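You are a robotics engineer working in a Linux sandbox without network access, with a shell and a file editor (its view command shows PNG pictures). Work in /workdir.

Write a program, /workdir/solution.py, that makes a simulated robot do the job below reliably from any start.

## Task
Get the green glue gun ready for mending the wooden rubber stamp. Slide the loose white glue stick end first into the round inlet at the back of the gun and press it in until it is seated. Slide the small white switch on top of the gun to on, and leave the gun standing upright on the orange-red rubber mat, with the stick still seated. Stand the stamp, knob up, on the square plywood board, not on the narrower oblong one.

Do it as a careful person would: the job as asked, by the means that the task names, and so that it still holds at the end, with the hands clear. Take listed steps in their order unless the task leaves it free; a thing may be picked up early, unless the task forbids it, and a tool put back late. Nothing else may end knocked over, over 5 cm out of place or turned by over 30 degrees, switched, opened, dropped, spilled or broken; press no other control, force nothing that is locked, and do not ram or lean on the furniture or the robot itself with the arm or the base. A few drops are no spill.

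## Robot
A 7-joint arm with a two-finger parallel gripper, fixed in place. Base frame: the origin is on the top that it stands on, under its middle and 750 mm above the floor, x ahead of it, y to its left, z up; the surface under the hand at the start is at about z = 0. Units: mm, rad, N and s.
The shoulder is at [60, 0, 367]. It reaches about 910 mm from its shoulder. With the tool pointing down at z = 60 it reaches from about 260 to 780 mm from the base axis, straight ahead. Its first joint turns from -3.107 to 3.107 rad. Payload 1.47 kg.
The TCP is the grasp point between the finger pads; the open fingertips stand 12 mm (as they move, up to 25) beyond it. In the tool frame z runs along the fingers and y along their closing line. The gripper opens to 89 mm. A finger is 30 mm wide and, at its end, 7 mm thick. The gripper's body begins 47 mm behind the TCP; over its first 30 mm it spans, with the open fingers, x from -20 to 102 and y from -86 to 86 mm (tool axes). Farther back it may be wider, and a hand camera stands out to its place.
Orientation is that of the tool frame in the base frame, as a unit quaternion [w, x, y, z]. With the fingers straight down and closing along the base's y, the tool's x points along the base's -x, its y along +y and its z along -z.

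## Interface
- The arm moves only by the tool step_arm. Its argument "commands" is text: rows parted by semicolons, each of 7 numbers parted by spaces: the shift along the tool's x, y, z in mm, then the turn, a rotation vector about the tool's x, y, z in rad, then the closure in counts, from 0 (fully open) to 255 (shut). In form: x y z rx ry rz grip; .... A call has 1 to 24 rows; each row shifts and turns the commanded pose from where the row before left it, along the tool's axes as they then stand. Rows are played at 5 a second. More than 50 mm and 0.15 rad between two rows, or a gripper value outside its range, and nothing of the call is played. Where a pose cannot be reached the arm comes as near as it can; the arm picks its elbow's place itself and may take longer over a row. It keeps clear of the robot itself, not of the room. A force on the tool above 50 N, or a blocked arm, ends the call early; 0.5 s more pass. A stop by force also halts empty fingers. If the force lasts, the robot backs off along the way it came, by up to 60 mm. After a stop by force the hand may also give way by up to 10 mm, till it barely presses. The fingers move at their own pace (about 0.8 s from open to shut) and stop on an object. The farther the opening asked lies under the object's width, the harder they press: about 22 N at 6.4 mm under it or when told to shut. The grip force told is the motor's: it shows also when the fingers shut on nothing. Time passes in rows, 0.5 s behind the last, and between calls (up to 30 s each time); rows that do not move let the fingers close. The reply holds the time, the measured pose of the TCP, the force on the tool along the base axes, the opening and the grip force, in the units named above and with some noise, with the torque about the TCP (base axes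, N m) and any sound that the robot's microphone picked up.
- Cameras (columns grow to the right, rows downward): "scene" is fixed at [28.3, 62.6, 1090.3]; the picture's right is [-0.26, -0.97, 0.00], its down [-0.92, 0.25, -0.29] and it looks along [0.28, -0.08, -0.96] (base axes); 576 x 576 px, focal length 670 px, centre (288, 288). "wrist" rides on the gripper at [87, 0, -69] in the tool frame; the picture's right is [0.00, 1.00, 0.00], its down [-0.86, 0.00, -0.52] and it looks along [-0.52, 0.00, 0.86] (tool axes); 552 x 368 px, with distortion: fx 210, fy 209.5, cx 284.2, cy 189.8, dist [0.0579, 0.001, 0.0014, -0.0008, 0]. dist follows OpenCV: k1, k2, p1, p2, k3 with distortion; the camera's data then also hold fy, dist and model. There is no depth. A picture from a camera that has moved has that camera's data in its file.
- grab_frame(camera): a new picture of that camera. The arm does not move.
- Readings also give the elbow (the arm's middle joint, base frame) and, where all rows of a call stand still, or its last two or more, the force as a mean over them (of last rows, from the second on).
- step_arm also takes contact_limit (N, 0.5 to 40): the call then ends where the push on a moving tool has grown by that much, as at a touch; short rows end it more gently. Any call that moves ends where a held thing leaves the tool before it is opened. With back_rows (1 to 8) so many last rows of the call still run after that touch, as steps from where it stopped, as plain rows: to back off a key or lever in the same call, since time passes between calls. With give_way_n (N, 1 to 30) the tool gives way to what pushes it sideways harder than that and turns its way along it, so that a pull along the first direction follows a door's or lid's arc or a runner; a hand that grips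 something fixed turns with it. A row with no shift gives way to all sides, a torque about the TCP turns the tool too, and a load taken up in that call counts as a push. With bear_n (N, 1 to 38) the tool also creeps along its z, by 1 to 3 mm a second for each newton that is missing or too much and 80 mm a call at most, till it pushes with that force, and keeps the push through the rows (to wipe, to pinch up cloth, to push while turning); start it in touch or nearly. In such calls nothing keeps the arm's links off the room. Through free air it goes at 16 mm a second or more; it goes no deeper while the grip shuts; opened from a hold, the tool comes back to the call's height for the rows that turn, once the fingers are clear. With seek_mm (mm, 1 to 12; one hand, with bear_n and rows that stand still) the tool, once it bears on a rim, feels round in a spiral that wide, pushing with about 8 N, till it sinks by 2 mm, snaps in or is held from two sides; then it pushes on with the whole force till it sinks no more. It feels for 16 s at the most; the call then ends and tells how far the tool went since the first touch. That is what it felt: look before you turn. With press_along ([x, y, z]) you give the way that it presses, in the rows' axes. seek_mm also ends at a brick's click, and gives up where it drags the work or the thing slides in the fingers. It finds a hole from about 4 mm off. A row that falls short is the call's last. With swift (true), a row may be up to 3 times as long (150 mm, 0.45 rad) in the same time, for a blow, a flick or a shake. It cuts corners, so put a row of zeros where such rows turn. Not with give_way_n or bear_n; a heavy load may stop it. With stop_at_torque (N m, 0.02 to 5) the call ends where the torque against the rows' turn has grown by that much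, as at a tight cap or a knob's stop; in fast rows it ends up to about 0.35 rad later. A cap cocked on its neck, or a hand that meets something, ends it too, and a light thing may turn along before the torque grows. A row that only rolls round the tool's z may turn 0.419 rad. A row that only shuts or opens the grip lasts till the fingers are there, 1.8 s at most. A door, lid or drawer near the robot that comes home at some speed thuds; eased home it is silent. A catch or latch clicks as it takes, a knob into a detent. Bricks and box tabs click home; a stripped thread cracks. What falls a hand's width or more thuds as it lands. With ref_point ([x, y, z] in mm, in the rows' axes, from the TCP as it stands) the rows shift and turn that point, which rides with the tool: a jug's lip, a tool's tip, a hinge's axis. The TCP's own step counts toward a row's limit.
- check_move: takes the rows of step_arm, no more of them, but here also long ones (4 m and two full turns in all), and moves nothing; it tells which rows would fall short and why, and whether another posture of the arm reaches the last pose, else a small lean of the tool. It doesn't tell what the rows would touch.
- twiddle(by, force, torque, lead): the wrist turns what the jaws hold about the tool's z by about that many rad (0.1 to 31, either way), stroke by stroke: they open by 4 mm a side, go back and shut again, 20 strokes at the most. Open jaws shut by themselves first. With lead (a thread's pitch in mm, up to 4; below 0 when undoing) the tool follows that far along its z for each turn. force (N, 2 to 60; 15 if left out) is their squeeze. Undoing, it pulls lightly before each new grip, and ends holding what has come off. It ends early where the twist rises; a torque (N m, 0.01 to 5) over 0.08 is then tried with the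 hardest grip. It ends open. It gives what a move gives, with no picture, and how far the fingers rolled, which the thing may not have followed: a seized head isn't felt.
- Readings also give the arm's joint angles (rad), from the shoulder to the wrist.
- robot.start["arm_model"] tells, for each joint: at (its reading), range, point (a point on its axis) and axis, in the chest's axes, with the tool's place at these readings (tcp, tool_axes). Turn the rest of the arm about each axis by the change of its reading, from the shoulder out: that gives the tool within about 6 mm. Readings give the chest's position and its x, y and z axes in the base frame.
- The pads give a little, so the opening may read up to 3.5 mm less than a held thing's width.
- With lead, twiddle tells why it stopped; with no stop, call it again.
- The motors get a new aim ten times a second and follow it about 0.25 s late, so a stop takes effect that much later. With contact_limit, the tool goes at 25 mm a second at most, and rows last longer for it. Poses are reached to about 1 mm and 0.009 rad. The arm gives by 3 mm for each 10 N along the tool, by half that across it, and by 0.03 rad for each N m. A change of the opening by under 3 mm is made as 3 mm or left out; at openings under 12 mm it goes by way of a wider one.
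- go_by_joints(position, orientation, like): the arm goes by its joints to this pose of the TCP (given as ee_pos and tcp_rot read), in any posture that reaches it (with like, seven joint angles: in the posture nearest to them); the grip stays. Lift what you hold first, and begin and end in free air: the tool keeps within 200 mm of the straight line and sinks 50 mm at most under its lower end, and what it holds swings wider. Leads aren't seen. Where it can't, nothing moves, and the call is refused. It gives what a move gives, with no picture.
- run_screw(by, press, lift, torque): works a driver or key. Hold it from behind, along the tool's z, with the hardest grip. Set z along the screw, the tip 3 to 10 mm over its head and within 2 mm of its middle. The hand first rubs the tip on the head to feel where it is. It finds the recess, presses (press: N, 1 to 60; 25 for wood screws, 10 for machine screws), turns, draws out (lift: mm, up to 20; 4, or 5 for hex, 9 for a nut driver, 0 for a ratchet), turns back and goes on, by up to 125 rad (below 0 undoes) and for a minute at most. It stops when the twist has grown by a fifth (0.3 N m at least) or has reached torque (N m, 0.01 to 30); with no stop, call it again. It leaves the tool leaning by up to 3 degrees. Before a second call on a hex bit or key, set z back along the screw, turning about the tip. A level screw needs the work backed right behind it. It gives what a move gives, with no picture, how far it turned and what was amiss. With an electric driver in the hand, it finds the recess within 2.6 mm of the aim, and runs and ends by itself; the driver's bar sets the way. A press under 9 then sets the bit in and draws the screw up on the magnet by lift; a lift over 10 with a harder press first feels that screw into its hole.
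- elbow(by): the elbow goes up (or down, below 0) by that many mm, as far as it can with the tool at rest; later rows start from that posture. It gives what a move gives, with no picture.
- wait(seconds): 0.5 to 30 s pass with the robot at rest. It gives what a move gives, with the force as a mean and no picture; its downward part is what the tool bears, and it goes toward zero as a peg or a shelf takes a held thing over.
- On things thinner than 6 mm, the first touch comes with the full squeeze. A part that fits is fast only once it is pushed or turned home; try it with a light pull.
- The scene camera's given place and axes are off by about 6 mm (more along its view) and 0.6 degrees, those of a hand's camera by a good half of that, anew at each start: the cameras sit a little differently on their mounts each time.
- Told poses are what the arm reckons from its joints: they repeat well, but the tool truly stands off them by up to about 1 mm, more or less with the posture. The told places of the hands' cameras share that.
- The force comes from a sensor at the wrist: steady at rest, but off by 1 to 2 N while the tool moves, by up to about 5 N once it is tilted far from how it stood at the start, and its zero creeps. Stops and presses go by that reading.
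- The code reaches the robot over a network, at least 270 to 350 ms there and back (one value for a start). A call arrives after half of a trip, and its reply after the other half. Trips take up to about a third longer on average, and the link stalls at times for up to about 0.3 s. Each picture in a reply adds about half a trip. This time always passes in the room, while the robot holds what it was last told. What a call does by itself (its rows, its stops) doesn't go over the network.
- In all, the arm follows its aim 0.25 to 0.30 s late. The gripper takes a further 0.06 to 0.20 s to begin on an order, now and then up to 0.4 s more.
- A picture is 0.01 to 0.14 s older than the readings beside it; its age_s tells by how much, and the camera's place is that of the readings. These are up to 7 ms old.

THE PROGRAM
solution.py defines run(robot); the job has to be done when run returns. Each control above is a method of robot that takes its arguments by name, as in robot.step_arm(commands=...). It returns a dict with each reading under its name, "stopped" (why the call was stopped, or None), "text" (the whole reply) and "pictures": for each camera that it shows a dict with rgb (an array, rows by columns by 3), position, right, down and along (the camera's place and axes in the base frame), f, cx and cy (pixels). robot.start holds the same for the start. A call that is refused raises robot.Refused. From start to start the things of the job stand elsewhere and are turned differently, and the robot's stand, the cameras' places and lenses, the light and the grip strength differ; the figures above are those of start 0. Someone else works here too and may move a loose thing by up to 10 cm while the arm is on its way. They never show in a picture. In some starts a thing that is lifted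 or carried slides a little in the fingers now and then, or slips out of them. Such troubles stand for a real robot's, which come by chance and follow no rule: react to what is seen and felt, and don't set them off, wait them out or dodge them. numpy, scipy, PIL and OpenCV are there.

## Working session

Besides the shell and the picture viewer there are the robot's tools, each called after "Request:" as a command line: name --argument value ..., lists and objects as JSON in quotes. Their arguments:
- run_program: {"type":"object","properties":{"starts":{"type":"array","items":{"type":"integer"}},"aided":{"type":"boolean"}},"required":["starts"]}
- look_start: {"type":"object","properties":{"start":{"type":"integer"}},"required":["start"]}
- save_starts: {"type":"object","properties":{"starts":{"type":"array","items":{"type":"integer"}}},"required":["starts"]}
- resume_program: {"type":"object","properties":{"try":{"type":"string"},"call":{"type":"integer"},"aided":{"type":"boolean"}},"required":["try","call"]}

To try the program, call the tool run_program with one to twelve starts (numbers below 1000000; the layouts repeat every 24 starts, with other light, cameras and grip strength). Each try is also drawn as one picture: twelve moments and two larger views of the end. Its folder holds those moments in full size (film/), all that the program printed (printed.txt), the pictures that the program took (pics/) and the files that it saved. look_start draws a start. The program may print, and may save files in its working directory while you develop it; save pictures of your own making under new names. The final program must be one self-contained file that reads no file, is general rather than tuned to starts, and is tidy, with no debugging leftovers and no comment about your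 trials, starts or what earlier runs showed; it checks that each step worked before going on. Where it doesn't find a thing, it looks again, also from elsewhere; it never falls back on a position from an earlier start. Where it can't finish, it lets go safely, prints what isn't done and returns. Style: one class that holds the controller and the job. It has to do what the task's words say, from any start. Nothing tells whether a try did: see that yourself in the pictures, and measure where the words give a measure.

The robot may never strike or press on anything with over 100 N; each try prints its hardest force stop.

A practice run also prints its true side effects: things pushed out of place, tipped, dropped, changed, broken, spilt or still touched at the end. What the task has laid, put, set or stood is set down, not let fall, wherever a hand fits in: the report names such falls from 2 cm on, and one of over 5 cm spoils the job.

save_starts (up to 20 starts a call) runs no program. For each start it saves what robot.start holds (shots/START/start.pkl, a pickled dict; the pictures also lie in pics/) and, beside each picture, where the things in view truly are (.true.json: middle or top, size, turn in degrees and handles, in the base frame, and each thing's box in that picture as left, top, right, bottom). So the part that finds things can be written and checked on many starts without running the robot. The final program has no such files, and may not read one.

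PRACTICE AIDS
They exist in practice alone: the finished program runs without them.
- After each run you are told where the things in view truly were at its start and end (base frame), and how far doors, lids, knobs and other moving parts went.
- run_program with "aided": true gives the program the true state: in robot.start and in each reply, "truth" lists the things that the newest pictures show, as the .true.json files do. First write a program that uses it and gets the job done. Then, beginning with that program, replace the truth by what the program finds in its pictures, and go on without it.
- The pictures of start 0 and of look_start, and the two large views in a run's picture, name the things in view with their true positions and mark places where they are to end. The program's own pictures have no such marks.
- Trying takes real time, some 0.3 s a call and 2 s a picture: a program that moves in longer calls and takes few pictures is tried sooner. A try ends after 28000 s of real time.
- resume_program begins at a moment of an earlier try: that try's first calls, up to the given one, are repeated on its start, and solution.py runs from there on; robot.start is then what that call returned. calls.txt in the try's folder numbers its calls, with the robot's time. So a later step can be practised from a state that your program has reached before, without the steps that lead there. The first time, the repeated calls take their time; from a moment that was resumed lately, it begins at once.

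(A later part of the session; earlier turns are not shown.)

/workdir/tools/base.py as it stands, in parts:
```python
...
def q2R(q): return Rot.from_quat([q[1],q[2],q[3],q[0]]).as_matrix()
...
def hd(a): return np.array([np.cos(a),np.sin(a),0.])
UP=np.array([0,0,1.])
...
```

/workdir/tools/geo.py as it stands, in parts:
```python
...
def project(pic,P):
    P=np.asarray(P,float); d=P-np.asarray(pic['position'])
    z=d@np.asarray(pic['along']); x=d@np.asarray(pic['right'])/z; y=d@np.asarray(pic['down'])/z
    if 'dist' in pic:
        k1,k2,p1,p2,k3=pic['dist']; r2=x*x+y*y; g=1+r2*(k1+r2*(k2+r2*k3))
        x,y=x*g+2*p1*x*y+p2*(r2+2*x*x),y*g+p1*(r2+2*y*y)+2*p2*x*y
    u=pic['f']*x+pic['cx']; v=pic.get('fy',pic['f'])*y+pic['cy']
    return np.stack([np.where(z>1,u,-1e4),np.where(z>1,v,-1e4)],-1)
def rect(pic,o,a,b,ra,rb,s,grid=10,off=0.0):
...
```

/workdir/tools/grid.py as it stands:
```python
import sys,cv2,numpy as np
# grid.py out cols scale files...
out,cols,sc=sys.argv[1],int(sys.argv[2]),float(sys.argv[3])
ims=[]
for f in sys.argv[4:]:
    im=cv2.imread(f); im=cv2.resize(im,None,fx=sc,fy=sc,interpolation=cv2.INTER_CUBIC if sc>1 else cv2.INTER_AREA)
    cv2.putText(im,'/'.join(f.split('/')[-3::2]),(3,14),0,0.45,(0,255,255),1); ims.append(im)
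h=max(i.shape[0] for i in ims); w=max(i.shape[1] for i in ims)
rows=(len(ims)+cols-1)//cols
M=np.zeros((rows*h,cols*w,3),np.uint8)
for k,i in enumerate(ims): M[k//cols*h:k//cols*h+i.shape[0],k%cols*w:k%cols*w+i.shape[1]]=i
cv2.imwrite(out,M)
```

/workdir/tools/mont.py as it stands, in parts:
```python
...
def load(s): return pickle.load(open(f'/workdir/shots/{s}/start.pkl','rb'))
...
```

View /workdir/start0/pics/000_scene.png

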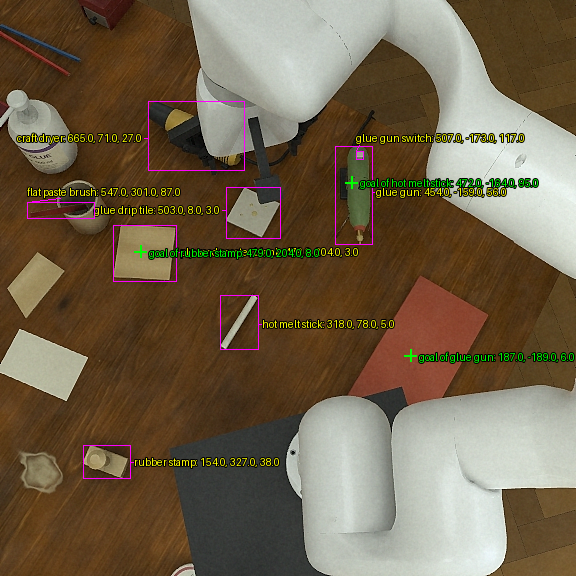

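View /workdir/start0/pics/000_wrist.png

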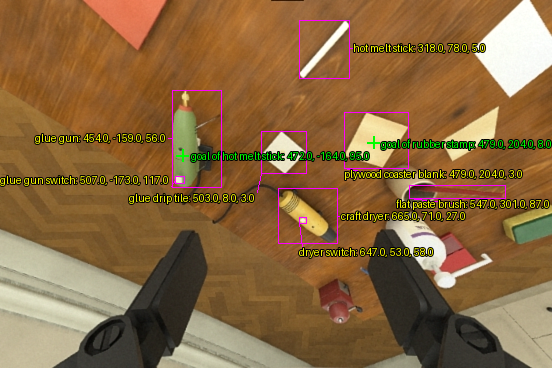

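```bash
cd /workdir && ls shots/0 shots/0/pics && python tools/grid.py tmp/m1.png 4 0.7 $(for i in 0 1 2 3 4 5 6 7 8 9 10 11; do echo shots/$i/pics/*scene.png; done) && python tools/grid.py tmp/m2.png 4 0.7 $(for i in 12 13 14 15 16 17 18 19 20 21 22 23; do echo shots/$i/pics/*scene.png; done) && cat shots/0/pics/*scene.true.json | head -c 3000
```

```text
shots/0:
pics
start.pkl

shots/0/pics:
000_scene.json
000_scene.png
000_scene.true.json
000_wrist.json
000_wrist.png
000_wrist.true.json
{"time_s": 0.0, "things": [{"name": "hot melt stick", "centre": [318.0, 78.0, 5.0], "size": [11.0, 11.0, 100.0], "yaw": -135.0, "tilt": 90, "foot_top_z": [-1.0, 12.0], "box": [220, 295, 258, 349]}, {"name": "glue gun inlet", "top": [472.0, -164.0, 95.0], "size": [13.0, 13.0], "yaw": 120.0}, {"name": "glue gun switch", "centre": [507.0, -173.0, 117.0], "handles": [[507.0, -173.0, 119.0]], "moves": "slides", "axis": [-0.96, 0.26, 0.0], "now": 0.0, "shut_open": [0.0, 9.0], "box": [356, 151, 363, 159]}, {"name": "rubber stamp", "centre": [154.0, 327.0, 38.0], "size": [64.0, 30.0, 76.0], "yaw": 56.0, "tilt": 0, "foot_top_z": [0.0, 76.0], "box": [83, 445, 130, 478]}, {"name": "plywood coaster blank", "centre": [479.0, 204.0, 3.0], "size": [95.0, 95.0, 5.0], "yaw": 72.0, "tilt": 0, "foot_top_z": [0.0, 5.0], "box": [113, 225, 176, 281]}, {"name": "glue gun", "centre": [454.0, -159.0, 56.0], "size": [178.0, 66.0, 114.0], "yaw": 165.0, "tilt": 0, "foot_top_z": [-1.0, 113.0], "box": [335, 146, 372, 244]}, {"name": "iron rest", "top": [187.0, -189.0, 6.0], "size": [120.0, 240.0], "yaw": 43.0}, {"name": "glue drip tile", "centre": [503.0, 8.0, 3.0], "size": [70.0, 70.0, 5.0], "yaw": 49.0, "tilt": 0, "foot_top_z": [0.0, 5.0], "box": [226, 187, 280, 238]}, {"name": "dryer switch", "centre": [647.0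, 53.0, 58.0], "handles": [[647.0, 53.0, 60.0]], "moves": "slides", "axis": [0.71, 0.71, 0.0], "now": 0.0, "shut_open": [0.0, 9.0]}, {"name": "craft dryer", "centre": [665.0, 71.0, 27.0], "size": [180.0, 50.0, 54.0], "yaw": 45.0, "tilt": 0, "foot_top_z": [0.0, 54.0], "box": [148, 101, 244, 170]}, {"name": "flat paste brush", "centre": [547.0, 301.0, 87.0], "size": [16.0, 12.0, 190.0], "yaw": 45.0, "tilt": 33, "foot_top_z": [4.0, 170.0], "box": [27, 202, 94, 218]}]}
```

View /workdir/tmp/m1.png

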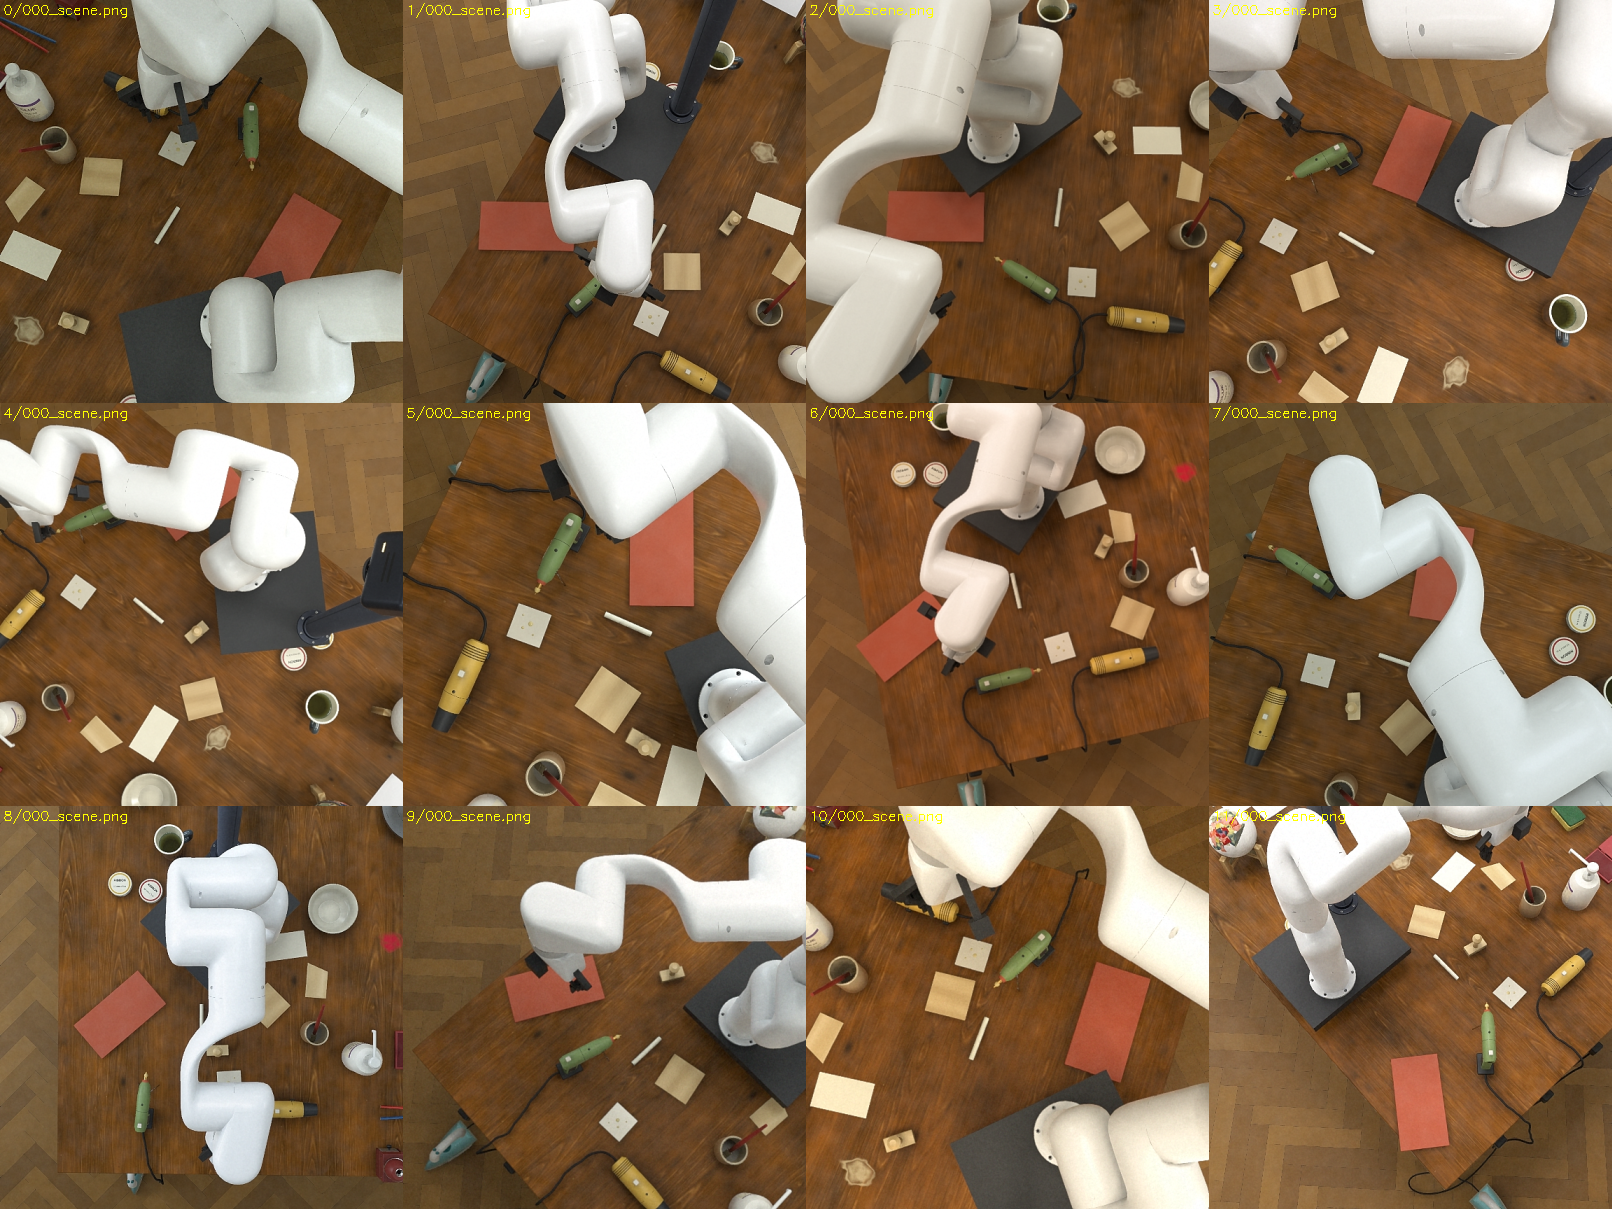

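View /workdir/tmp/m2.png

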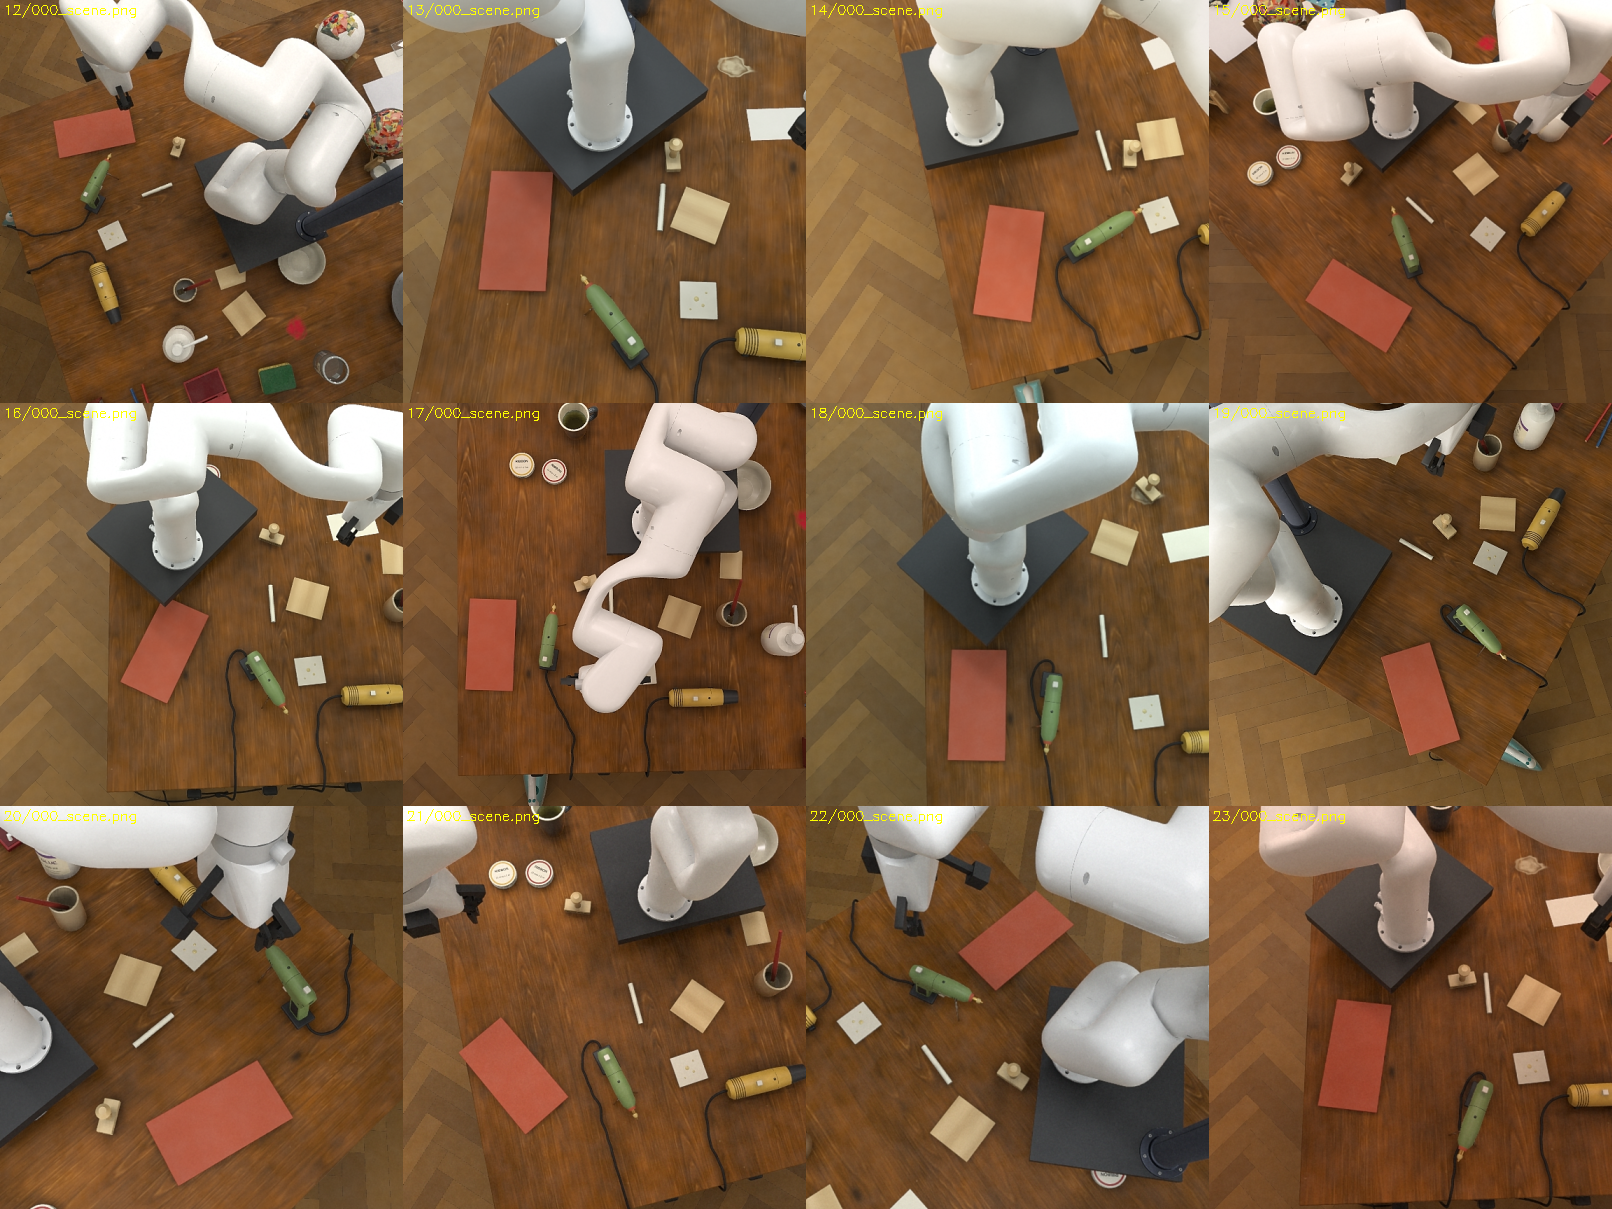

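```bash
cd /workdir && ls runs/*/*.pkl | head -80; python - <<'E'
import pickle,numpy as np,cv2
s=pickle.load(open('shots/0/start.pkl','rb'))
for j in s['arm_model']['joints'] if isinstance(s['arm_model'],dict) and 'joints' in s['arm_model'] else s['arm_model']: print(j)
print([k for k in s])
ims=[]
for i in range(40):
    s=pickle.load(open(f'shots/{i}/start.pkl','rb')); p=s['pictures']['wrist']
    if i<8: print(p['f'],p['fy'],p['cx'],p['cy'],p['dist'],s['opening'])
    ims.append(p['rgb'][200:,:,::-1])
M=np.vstack([np.hstack(ims[k:k+2]) for k in range(0,12,2)])
cv2.imwrite('tmp/f.png',cv2.resize(np.clip((M/255.)**0.6*255,0,255).astype(np.uint8),None,fx=1.3,fy=1.3))
E
```

```text
runs/003_start10/snap_back.pkl
runs/003_start10/snap_front.pkl
runs/003_start10/snap_left.pkl
runs/003_start10/snap_right.pkl
runs/003_start10/snap_top.pkl
runs/004_start10/snap_above.pkl
runs/004_start10/snap_d-4.pkl
runs/004_start10/snap_d0.pkl
runs/004_start10/snap_d12.pkl
runs/004_start10/snap_d16.pkl
runs/004_start10/snap_d20.pkl
runs/004_start10/snap_d24.pkl
runs/004_start10/snap_d28.pkl
runs/004_start10/snap_d32.pkl
runs/004_start10/snap_d36.pkl
runs/004_start10/snap_d4.pkl
runs/004_start10/snap_d40.pkl
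runs/004_start10/snap_d44.pkl
runs/004_start10/snap_d48.pkl
runs/004_start10/snap_d52.pkl
runs/004_start10/snap_d56.pkl
runs/004_start10/snap_d60.pkl
runs/004_start10/snap_d64.pkl
runs/004_start10/snap_d68.pkl
runs/004_start10/snap_d8.pkl
runs/004_start10/snap_end.pkl
runs/004_start10/snap_front.pkl
runs/004_start10/snap_grip.pkl
runs/004_start10/snap_lift.pkl
runs/004_start10/snap_pre.pkl
runs/004_start10/snap_pre2.pkl
runs/004_start10/snap_s.pkl
runs/005_start10/snap_above.pkl
runs/005_start10/snap_d-4.pkl
runs/005_start10/snap_d0.pkl
runs/005_start10/snap_d12.pkl
runs/005_start10/snap_d16.pkl
runs/005_start10/snap_d20.pkl
runs/005_start10/snap_d24.pkl
runs/005_start10/snap_d28.pkl
runs/005_start10/snap_d32.pkl
runs/005_start10/snap_d36.pkl
runs/005_start10/snap_d4.pkl
runs/005_start10/snap_d40.pkl
runs/005_start10/snap_d44.pkl
runs/005_start10/snap_d48.pkl
runs/005_start10/snap_d52.pkl
runs/005_start10/snap_d56.pkl
runs/005_start10/snap_d60.pkl
runs/005_start10/snap_d64.pkl
runs/005_start10/snap_d68.pkl
runs/005_start10/snap_d8.pkl
runs/005_start10/snap_end.pkl
runs/005_start10/snap_front.pkl
runs/005_start10/snap_grip.pkl
runs/005_start10/snap_lift.pkl
runs/005_start10/snap_pre.pkl
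runs/005_start10/snap_pre2.pkl
runs/006_start10/snap_0.pkl
runs/006_start10/snap_1.pkl
runs/006_start10/snap_2.pkl
runs/006_start10/snap_3.pkl
runs/006_start10/snap_4.pkl
runs/006_start10/snap_5.pkl
runs/006_start10/snap_6.pkl
runs/006_start10/snap_7.pkl
runs/006_start10/snap_8.pkl
runs/007_start10/snap_0.pkl
runs/007_start10/snap_1.pkl
runs/007_start10/snap_10.pkl
runs/007_start10/snap_11.pkl
runs/007_start10/snap_12.pkl
runs/007_start10/snap_13.pkl
runs/007_start10/snap_2.pkl
runs/007_start10/snap_3.pkl
runs/007_start10/snap_4.pkl
runs/007_start10/snap_5.pkl
runs/007_start10/snap_6.pkl
runs/007_start10/snap_7.pkl
runs/007_start10/snap_8.pkl
at
range
point
axis
slides
tcp
tool_axes
['stopped', 'text', 'time', 'ee_pos', 'tcp_rot', 'ft_force', 'ft_torque', 'opening', 'finger_force', 'joint angles', 'elbow', 'chest position', 'chest axes', 'pictures', 'arm_model']
210.0 209.5 284.2 189.8 [ 0.0579  0.001   0.0014 -0.0008  0.    ] 88.8
210.0 209.5 284.2 189.8 [ 0.0579  0.001   0.0014 -0.0008  0.    ] 88.8
210.0 209.5 284.2 189.8 [ 0.0579  0.001   0.0014 -0.0008  0.    ] 88.8
210.0 209.5 284.2 189.8 [ 0.0579  0.001   0.0014 -0.0008  0.    ] 88.8
210.0 209.5 284.2 189.8 [ 0.0579  0.001   0.0014 -0.0008  0.    ] 88.8
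210.0 209.5 284.2 189.8 [ 0.0579  0.001   0.0014 -0.0008  0.    ] 88.8
210.0 209.5 284.2 189.8 [ 0.0579  0.001   0.0014 -0.0008  0.    ] 88.9
210.0 209.5 284.2 189.8 [ 0.0579  0.001   0.0014 -0.0008  0.    ] 88.8
```

View /workdir/tmp/f.png

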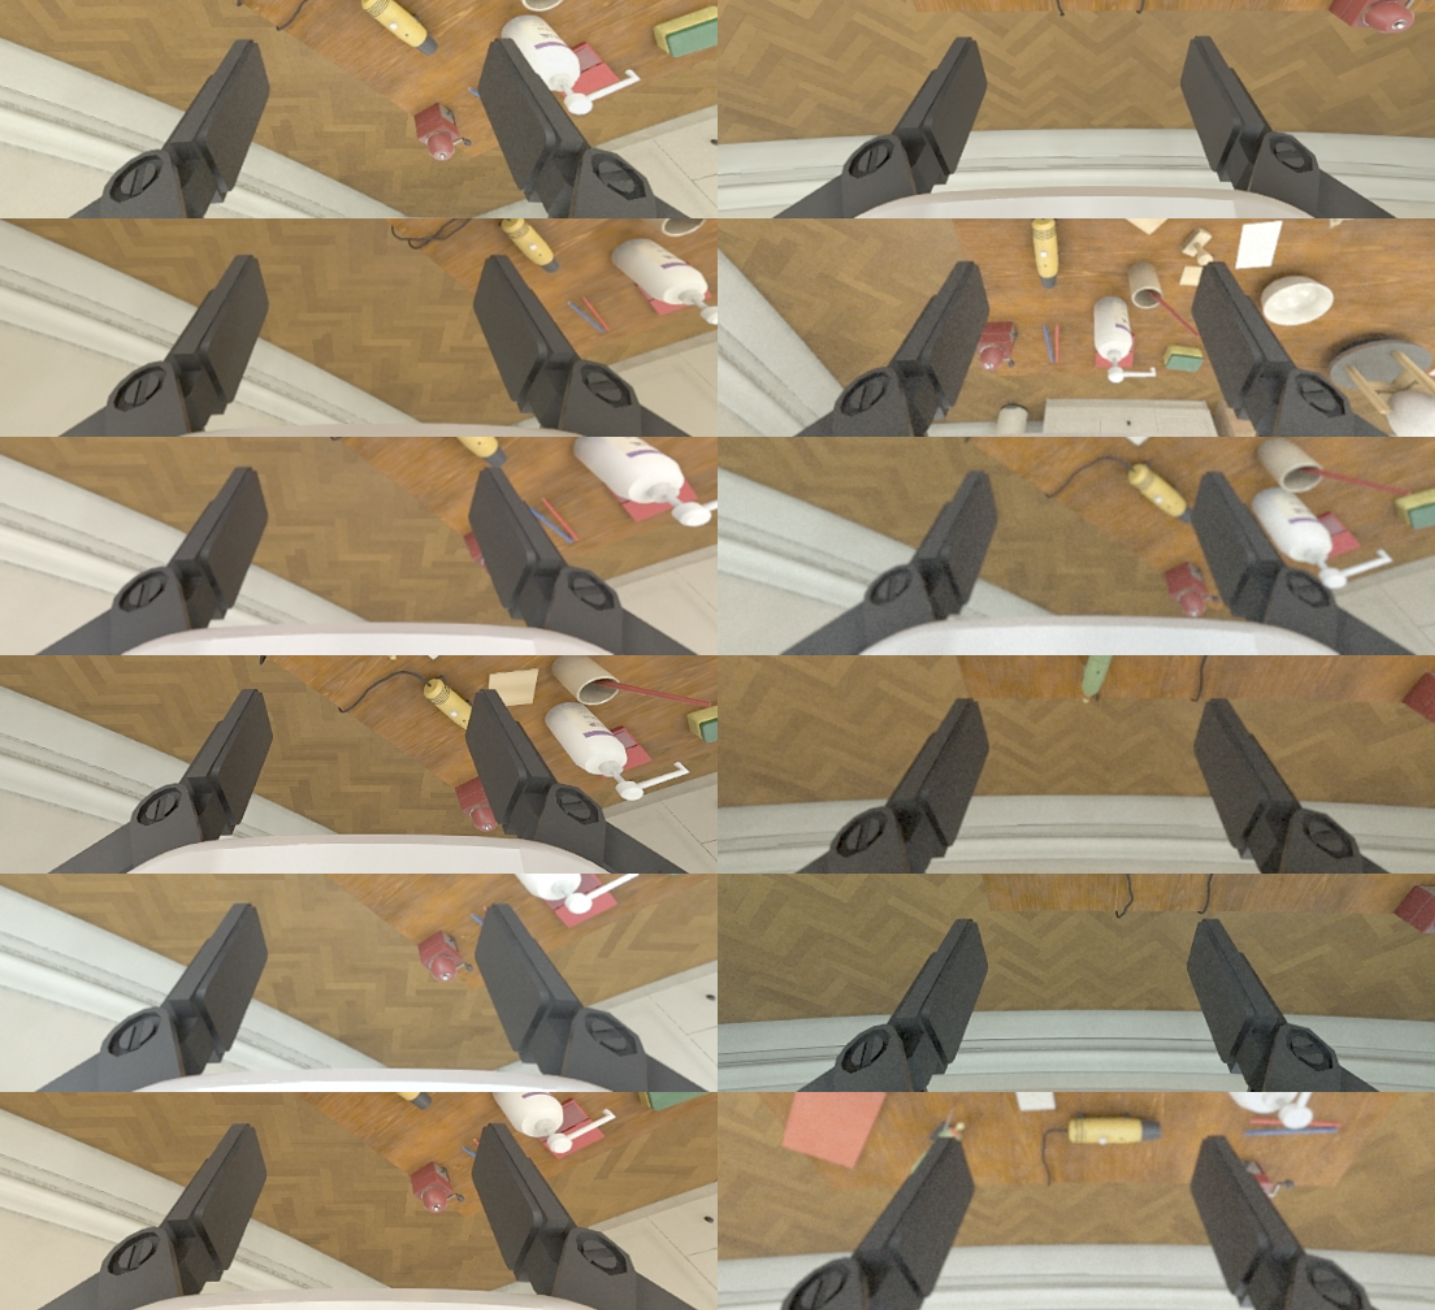

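```bash
cd /workdir
python - <<'E'
import pickle,numpy as np,cv2,sys
sys.path.insert(0,'tools')
from geo import *; from base import *
s=pickle.load(open('shots/0/start.pkl','rb'))
print(s['arm_model']['range'])
out=[]
for i in (1,2,4,9):
    s=pickle.load(open(f'shots/{i}/start.pkl','rb')); p=s['pictures']['wrist']; R=q2R(s['tcp_rot']); t=np.array(s['ee_pos'])
    print(R.T@(np.array(p['position'])-t), R.T@np.array(p['along']))
    im=cv2.resize(np.clip((p['rgb'][...,::-1]/255.)**0.6*255,0,255).astype(np.uint8),None,fx=4,fy=4,interpolation=cv2.INTER_CUBIC)
    for sg in (-1,1):
        P=np.array([[x,sg*y,z] for x in(-15,15) for y in (44.4,51.4) for z in (-25,12.5)])
        uv=(project(p,t+P@R.T)+0.5)*4
        cv2.polylines(im,[cv2.convexHull(uv.astype(np.int32))],True,(0,255,255),1)
    out.append(im[210*4:360*4,100*4:470*4])
cv2.imwrite('tmp/f.png',np.vstack(out[:3]))
E
```

```text
[[-3.05433, 3.05433], [-2.02458, 2.05949], [-3.05433, 3.05433], [-0.05236, 3.15905], [-3.05433, 3.05433], [-1.65806, 3.10669], [-3.05433, 3.05433]]
[ 86.4   0.4 -69.6] [-5.176e-01  5.000e-04  8.556e-01]
[ 8.63002274e+01 -2.73997726e-02 -6.97000000e+01] [-0.51679737 -0.0018336   0.8561    ]
[ 86.33982746   0.2        -69.82746017] [-0.51801177 -0.0013      0.85536569]
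[ 8.63002274e+01 -2.73997726e-02 -6.99000000e+01] [-0.51729797 -0.0015346   0.8558    ]
```

View /workdir/tmp/f.png

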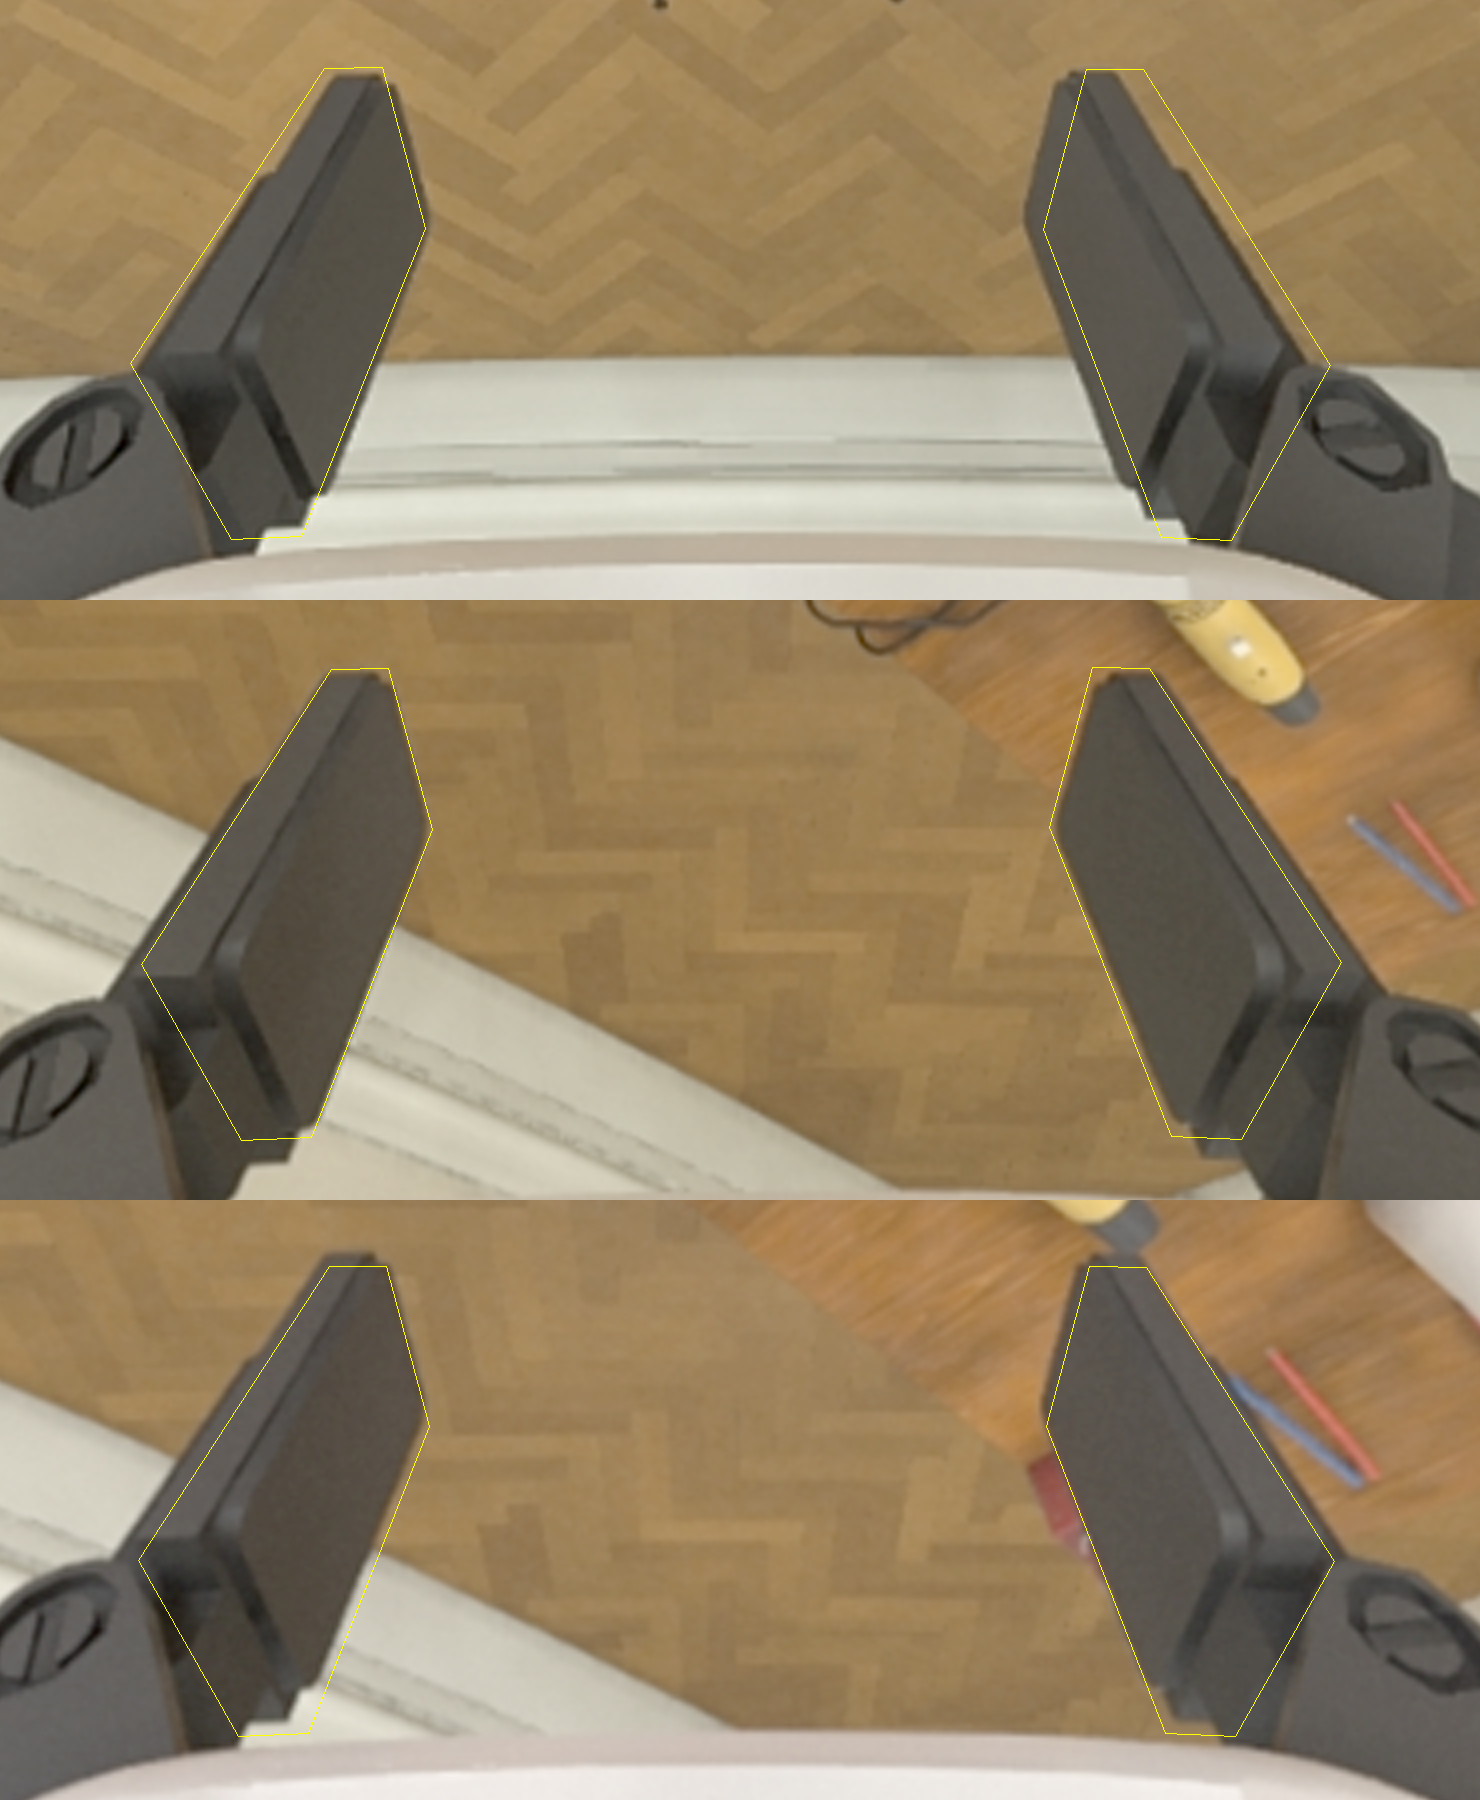

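```bash
cd /workdir && python - <<'E'
import pickle,numpy as np,cv2,sys,glob
sys.path.insert(0,'tools')
from geo import *; from base import *
ims=[]
for n in ('left','right'):
    s=pickle.load(open(f'runs/003_start10/snap_{n}.pkl','rb')); T={t['name']:t for t in s['truth']}
    g=T['glue gun']; f=hd(np.radians(g['yaw'])); o=np.array([*g['centre'][:2],0.])
    ims.append(rect(s['pic'],o,f,UP,(-110,100),(-20,135),3.5))
top=np.hstack(ims)
print(sorted(glob.glob('runs/01[3-7]*/*.pkl'))[:40])
b=[]
for n in ('pre','above'):
    s=pickle.load(open(f'runs/005_start10/snap_{n}.pkl','rb')); b.append(cv2.resize(s['pic']['rgb'][...,::-1],(top.shape[1]//2,490)))
cv2.imwrite('tmp/f.png',np.vstack([top,np.hstack(b)]))
E
```

```text
['runs/013_start10/snap_1.pkl', 'runs/013_start10/snap_10.pkl', 'runs/013_start10/snap_11.pkl', 'runs/013_start10/snap_12.pkl', 'runs/013_start10/snap_13.pkl', 'runs/013_start10/snap_14.pkl', 'runs/013_start10/snap_15.pkl', 'runs/013_start10/snap_16.pkl', 'runs/013_start10/snap_17.pkl', 'runs/013_start10/snap_18.pkl', 'runs/013_start10/snap_19.pkl', 'runs/013_start10/snap_2.pkl', 'runs/013_start10/snap_20.pkl', 'runs/013_start10/snap_21.pkl', 'runs/013_start10/snap_22.pkl', 'runs/013_start10/snap_23.pkl', 'runs/013_start10/snap_24.pkl', 'runs/013_start10/snap_25.pkl', 'runs/013_start10/snap_26.pkl', 'runs/013_start10/snap_27.pkl', 'runs/013_start10/snap_28.pkl', 'runs/013_start10/snap_29.pkl', 'runs/013_start10/snap_3.pkl', 'runs/013_start10/snap_30.pkl', 'runs/013_start10/snap_31.pkl', 'runs/013_start10/snap_32.pkl', 'runs/013_start10/snap_33.pkl', 'runs/013_start10/snap_34.pkl', 'runs/013_start10/snap_35.pkl', 'runs/013_start10/snap_36.pkl', 'runs/013_start10/snap_37.pkl', 'runs/013_start10/snap_38.pkl', 'runs/013_start10/snap_39.pkl', 'runs/013_start10/snap_4.pkl',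 'runs/013_start10/snap_40.pkl', 'runs/013_start10/snap_41.pkl', 'runs/013_start10/snap_42.pkl', 'runs/013_start10/snap_43.pkl', 'runs/013_start10/snap_44.pkl', 'runs/013_start10/snap_45.pkl']
```

View /workdir/tmp/f.png

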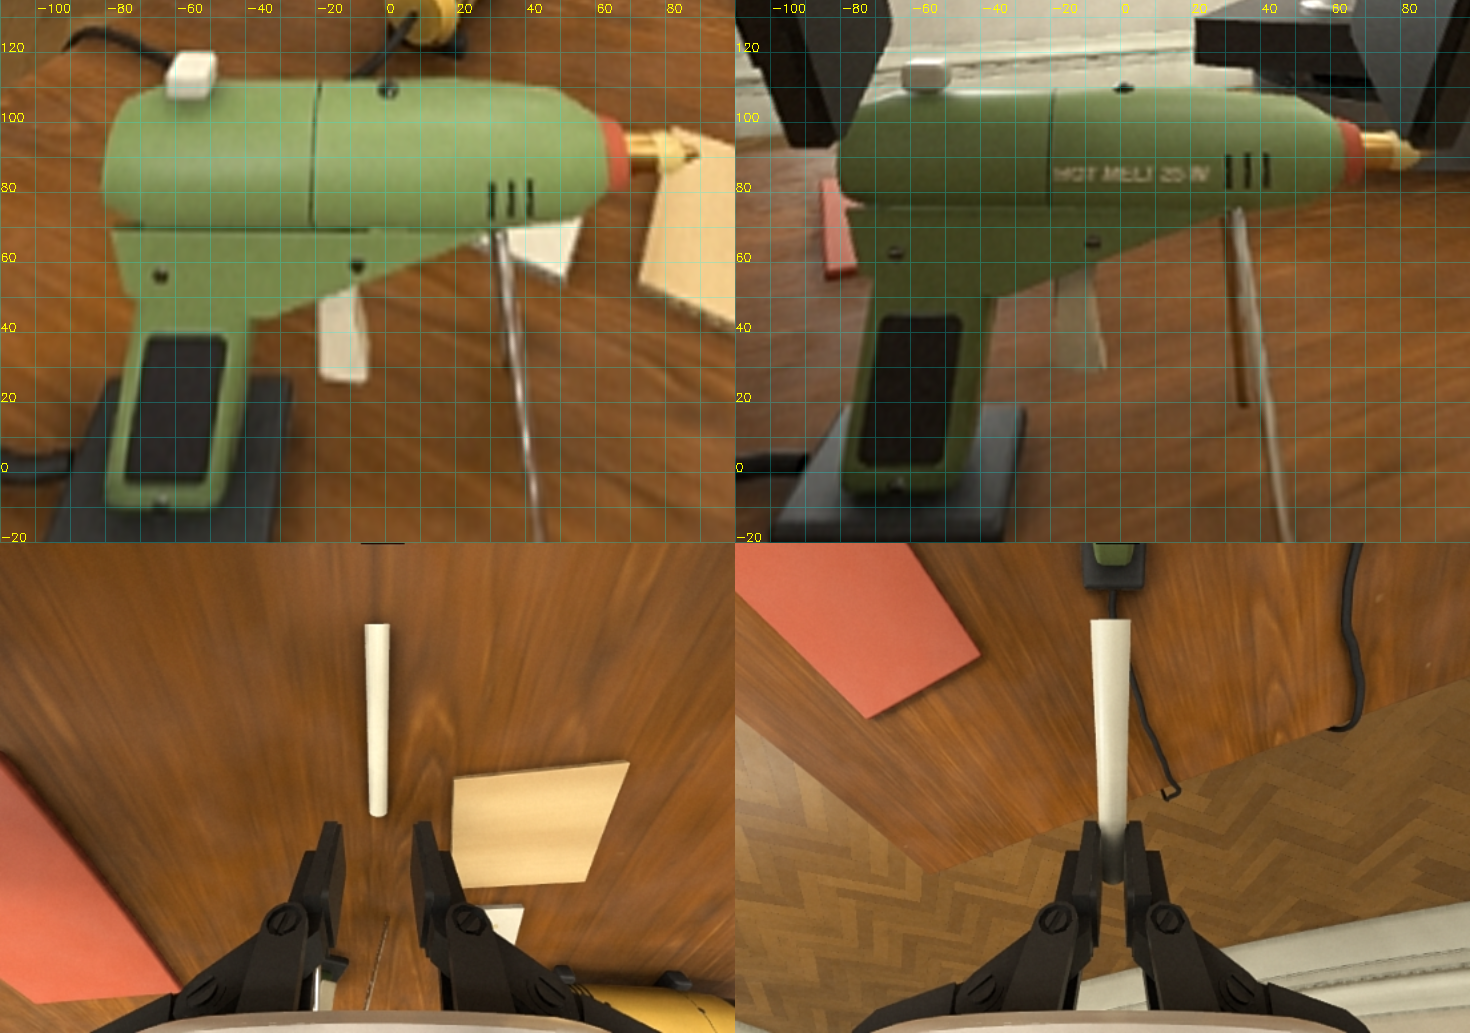

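```bash
mkdir -p /workdir/src && cd /workdir && cat > src/collect.py <<'E'
import pickle
import numpy as np
from scipy.spatial.transform import Rotation

UP = np.array([0., 0., 1.])
ARM_AXIS = np.array([60., 0., 0.])
CAMERA = np.array([87., 0., -69.])

def wrap(angle):
    return (angle + np.pi) % (2 * np.pi) - np.pi
def heading(angle):
    return np.array([np.cos(angle), np.sin(angle), 0.])
def bearing(vector):
    return np.arctan2(vector[1], vector[0])
def turn(vector):
    return Rotation.from_rotvec(vector).as_matrix()
def turn_between(first, second):
    return Rotation.from_matrix(first.T @ second).as_rotvec()
def downward(angle, lean=(0, 0, 0)):
    return turn(lean) @ turn(angle * UP) @ np.diag([1., -1., -1.])

def polar(pose, near=0.):
    point, axes = pose
    azimuth = bearing(point - ARM_AXIS)
    axes = turn(-azimuth * UP) @ axes
    lean = np.cross(-UP, axes[:, 2])
    lean *= np.arccos(np.clip(-axes[2, 2], -1, 1)) / max(np.linalg.norm(lean), 1e-9)
    roll = near + wrap(bearing(turn(-lean) @ axes[:, 0]) - near)
    return np.array([azimuth, np.hypot(*(point - ARM_AXIS)[:2]), point[2], roll, *lean[:2]])

def from_polar(values):
    azimuth, radius, height, roll = values[:4]
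    return (ARM_AXIS + radius * heading(azimuth) + height * UP,
            turn(azimuth * UP) @ downward(roll, [*values[4:], 0]))

class Job:
    def __init__(self, robot):
        self.robot = robot; self.truth = {}
        self.note(robot.start)
        self.aim = self.pose; self.grip = 0; self.log = []
    def note(self, reply):
        self.reply = reply
        w, x, y, z = reply['tcp_rot']
        self.pose = np.array(reply['ee_pos'], float), Rotation.from_quat([x, y, z, w]).as_matrix()
        for t in reply.get('truth') or []: self.truth[t['name']] = t
        return reply
    def rows(self, path, step, angle):
        rows, (point, axes) = [], self.aim
        for goal, goal_axes in path:
            rotation = turn_between(axes, goal_axes)
            count = int(max(1, np.ceil(np.linalg.norm(goal - point) / step), np.ceil(np.linalg.norm(rotation) / angle)))
            shift = (goal - point) / count
            for _ in range(count):
                text = ' '.join(f'{v:.4f}' for v in [*axes.T @ shift, *rotation / count])
                point, axes = point + shift, axes @ turn(rotation / count)
                rows.append((f'{text} {self.grip}', (point, axes)))
        return rows
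    def follow(self, path, step=45, angle=0.14, **options):
        rows = self.rows(path, step, angle)
        for first in range(0, len(rows), 24):
            part = rows[first:first + 24]
            reply = self.note(self.robot.step_arm(commands='; '.join(r[0] for r in part), **options))
            point, axes = part[-1][1]
            miss = np.linalg.norm(self.pose[0] - point)
            if reply['stopped'] or miss > 4:
                print('SHORT', round(miss, 1), reply['stopped'], reply['text'][-300:])
                self.aim = self.pose
                return False
        self.aim = (point + self.pose[0]) / 2, axes @ turn(turn_between(axes, self.pose[1]) / 2)
        return True
    def sweep(self, goal):
        a = polar(self.aim, -self.reply['joint angles'][6]); b = polar(goal)
        count = int(max(1, np.ceil(abs(b[0] - a[0]) / .12), np.ceil(abs(b[3] - a[3] + b[0] - a[0]) / .13), np.ceil(abs(b[3]-a[3])/.13)))
        return [from_polar(a + (b - a) * t) for t in np.linspace(0, 1, count + 1)[1:]]
    def snap(self, name, cam='wrist'):
        rep = self.note(self.robot.grab_frame(camera=cam))
        self.log.append(dict(name=name, cam=cam, pic=rep['pictures'][cam], pose=self.pose, truth=dict(self.truth), seen=[t['name'] for t in rep['truth']], opening=rep['opening']))
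    def run(self):
        r = self.robot
        for cam in ('scene', 'wrist'):
            self.log.append(dict(name='start', cam=cam, pic=r.start['pictures'][cam], pose=self.pose, truth=dict(self.truth), opening=88.8))
        side = 1 if self.pose[0][1] > 0 else -1
        for k, az in enumerate(side * np.array([.95, 0, -.95])):
            p, R = from_polar([az, 300, 330, 0, 0, -0.5])
            if k == 0:
                x, y, z, w = Rotation.from_matrix(R).as_quat()
                self.note(r.go_by_joints(position=p.tolist(), orientation=[w, x, y, z], like=[float(az), -0.2, 0, 2.3, 0, 1.1, 0]))
                self.aim = self.pose
            else:
                self.follow(self.sweep((p, R)))
            self.snap('survey')
            if k != 1: self.snap('survey', 'scene')
            if k == 0: print(np.round(self.reply['joint angles'], 2))
        first = {n: t.get('centre', t.get('top')) for n, t in self.truth.items()}
        for n in ('iron rest', 'glue gun', 'hot melt stick', 'plywood coaster blank', 'rubber stamp'):
            t = self.truth[n]; c = np.array([*t.get('centre', t.get('top'))[:2], 0.]); az = bearing(c - ARM_AXIS)
            rad = np.hypot(*(c - ARM_AXIS)[:2])
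            if n == 'glue gun':
                h = np.radians(t['yaw']); goal = c - 25 * heading(h) + 235 * UP, downward(h)
            else:
                goal = from_polar([az, max(rad - 20, 235), 215, 0, 0, 0])
            self.follow(self.sweep(goal))
            self.snap(n)
            j = self.reply['joint angles']
            print(n[-5:], np.round(j, 1), round(polar(self.pose)[3], 2), end=' | ')
        for n, t in self.truth.items():
            if n in first and np.linalg.norm(np.subtract(t.get('centre', t.get('top')), first[n])) > 3: print('MOVED', n)
        pickle.dump(self.log, open('log.pkl', 'wb'))

def run(robot):
    Job(robot).run()
E
cp src/collect.py solution.py
```

```text
(no output)
```

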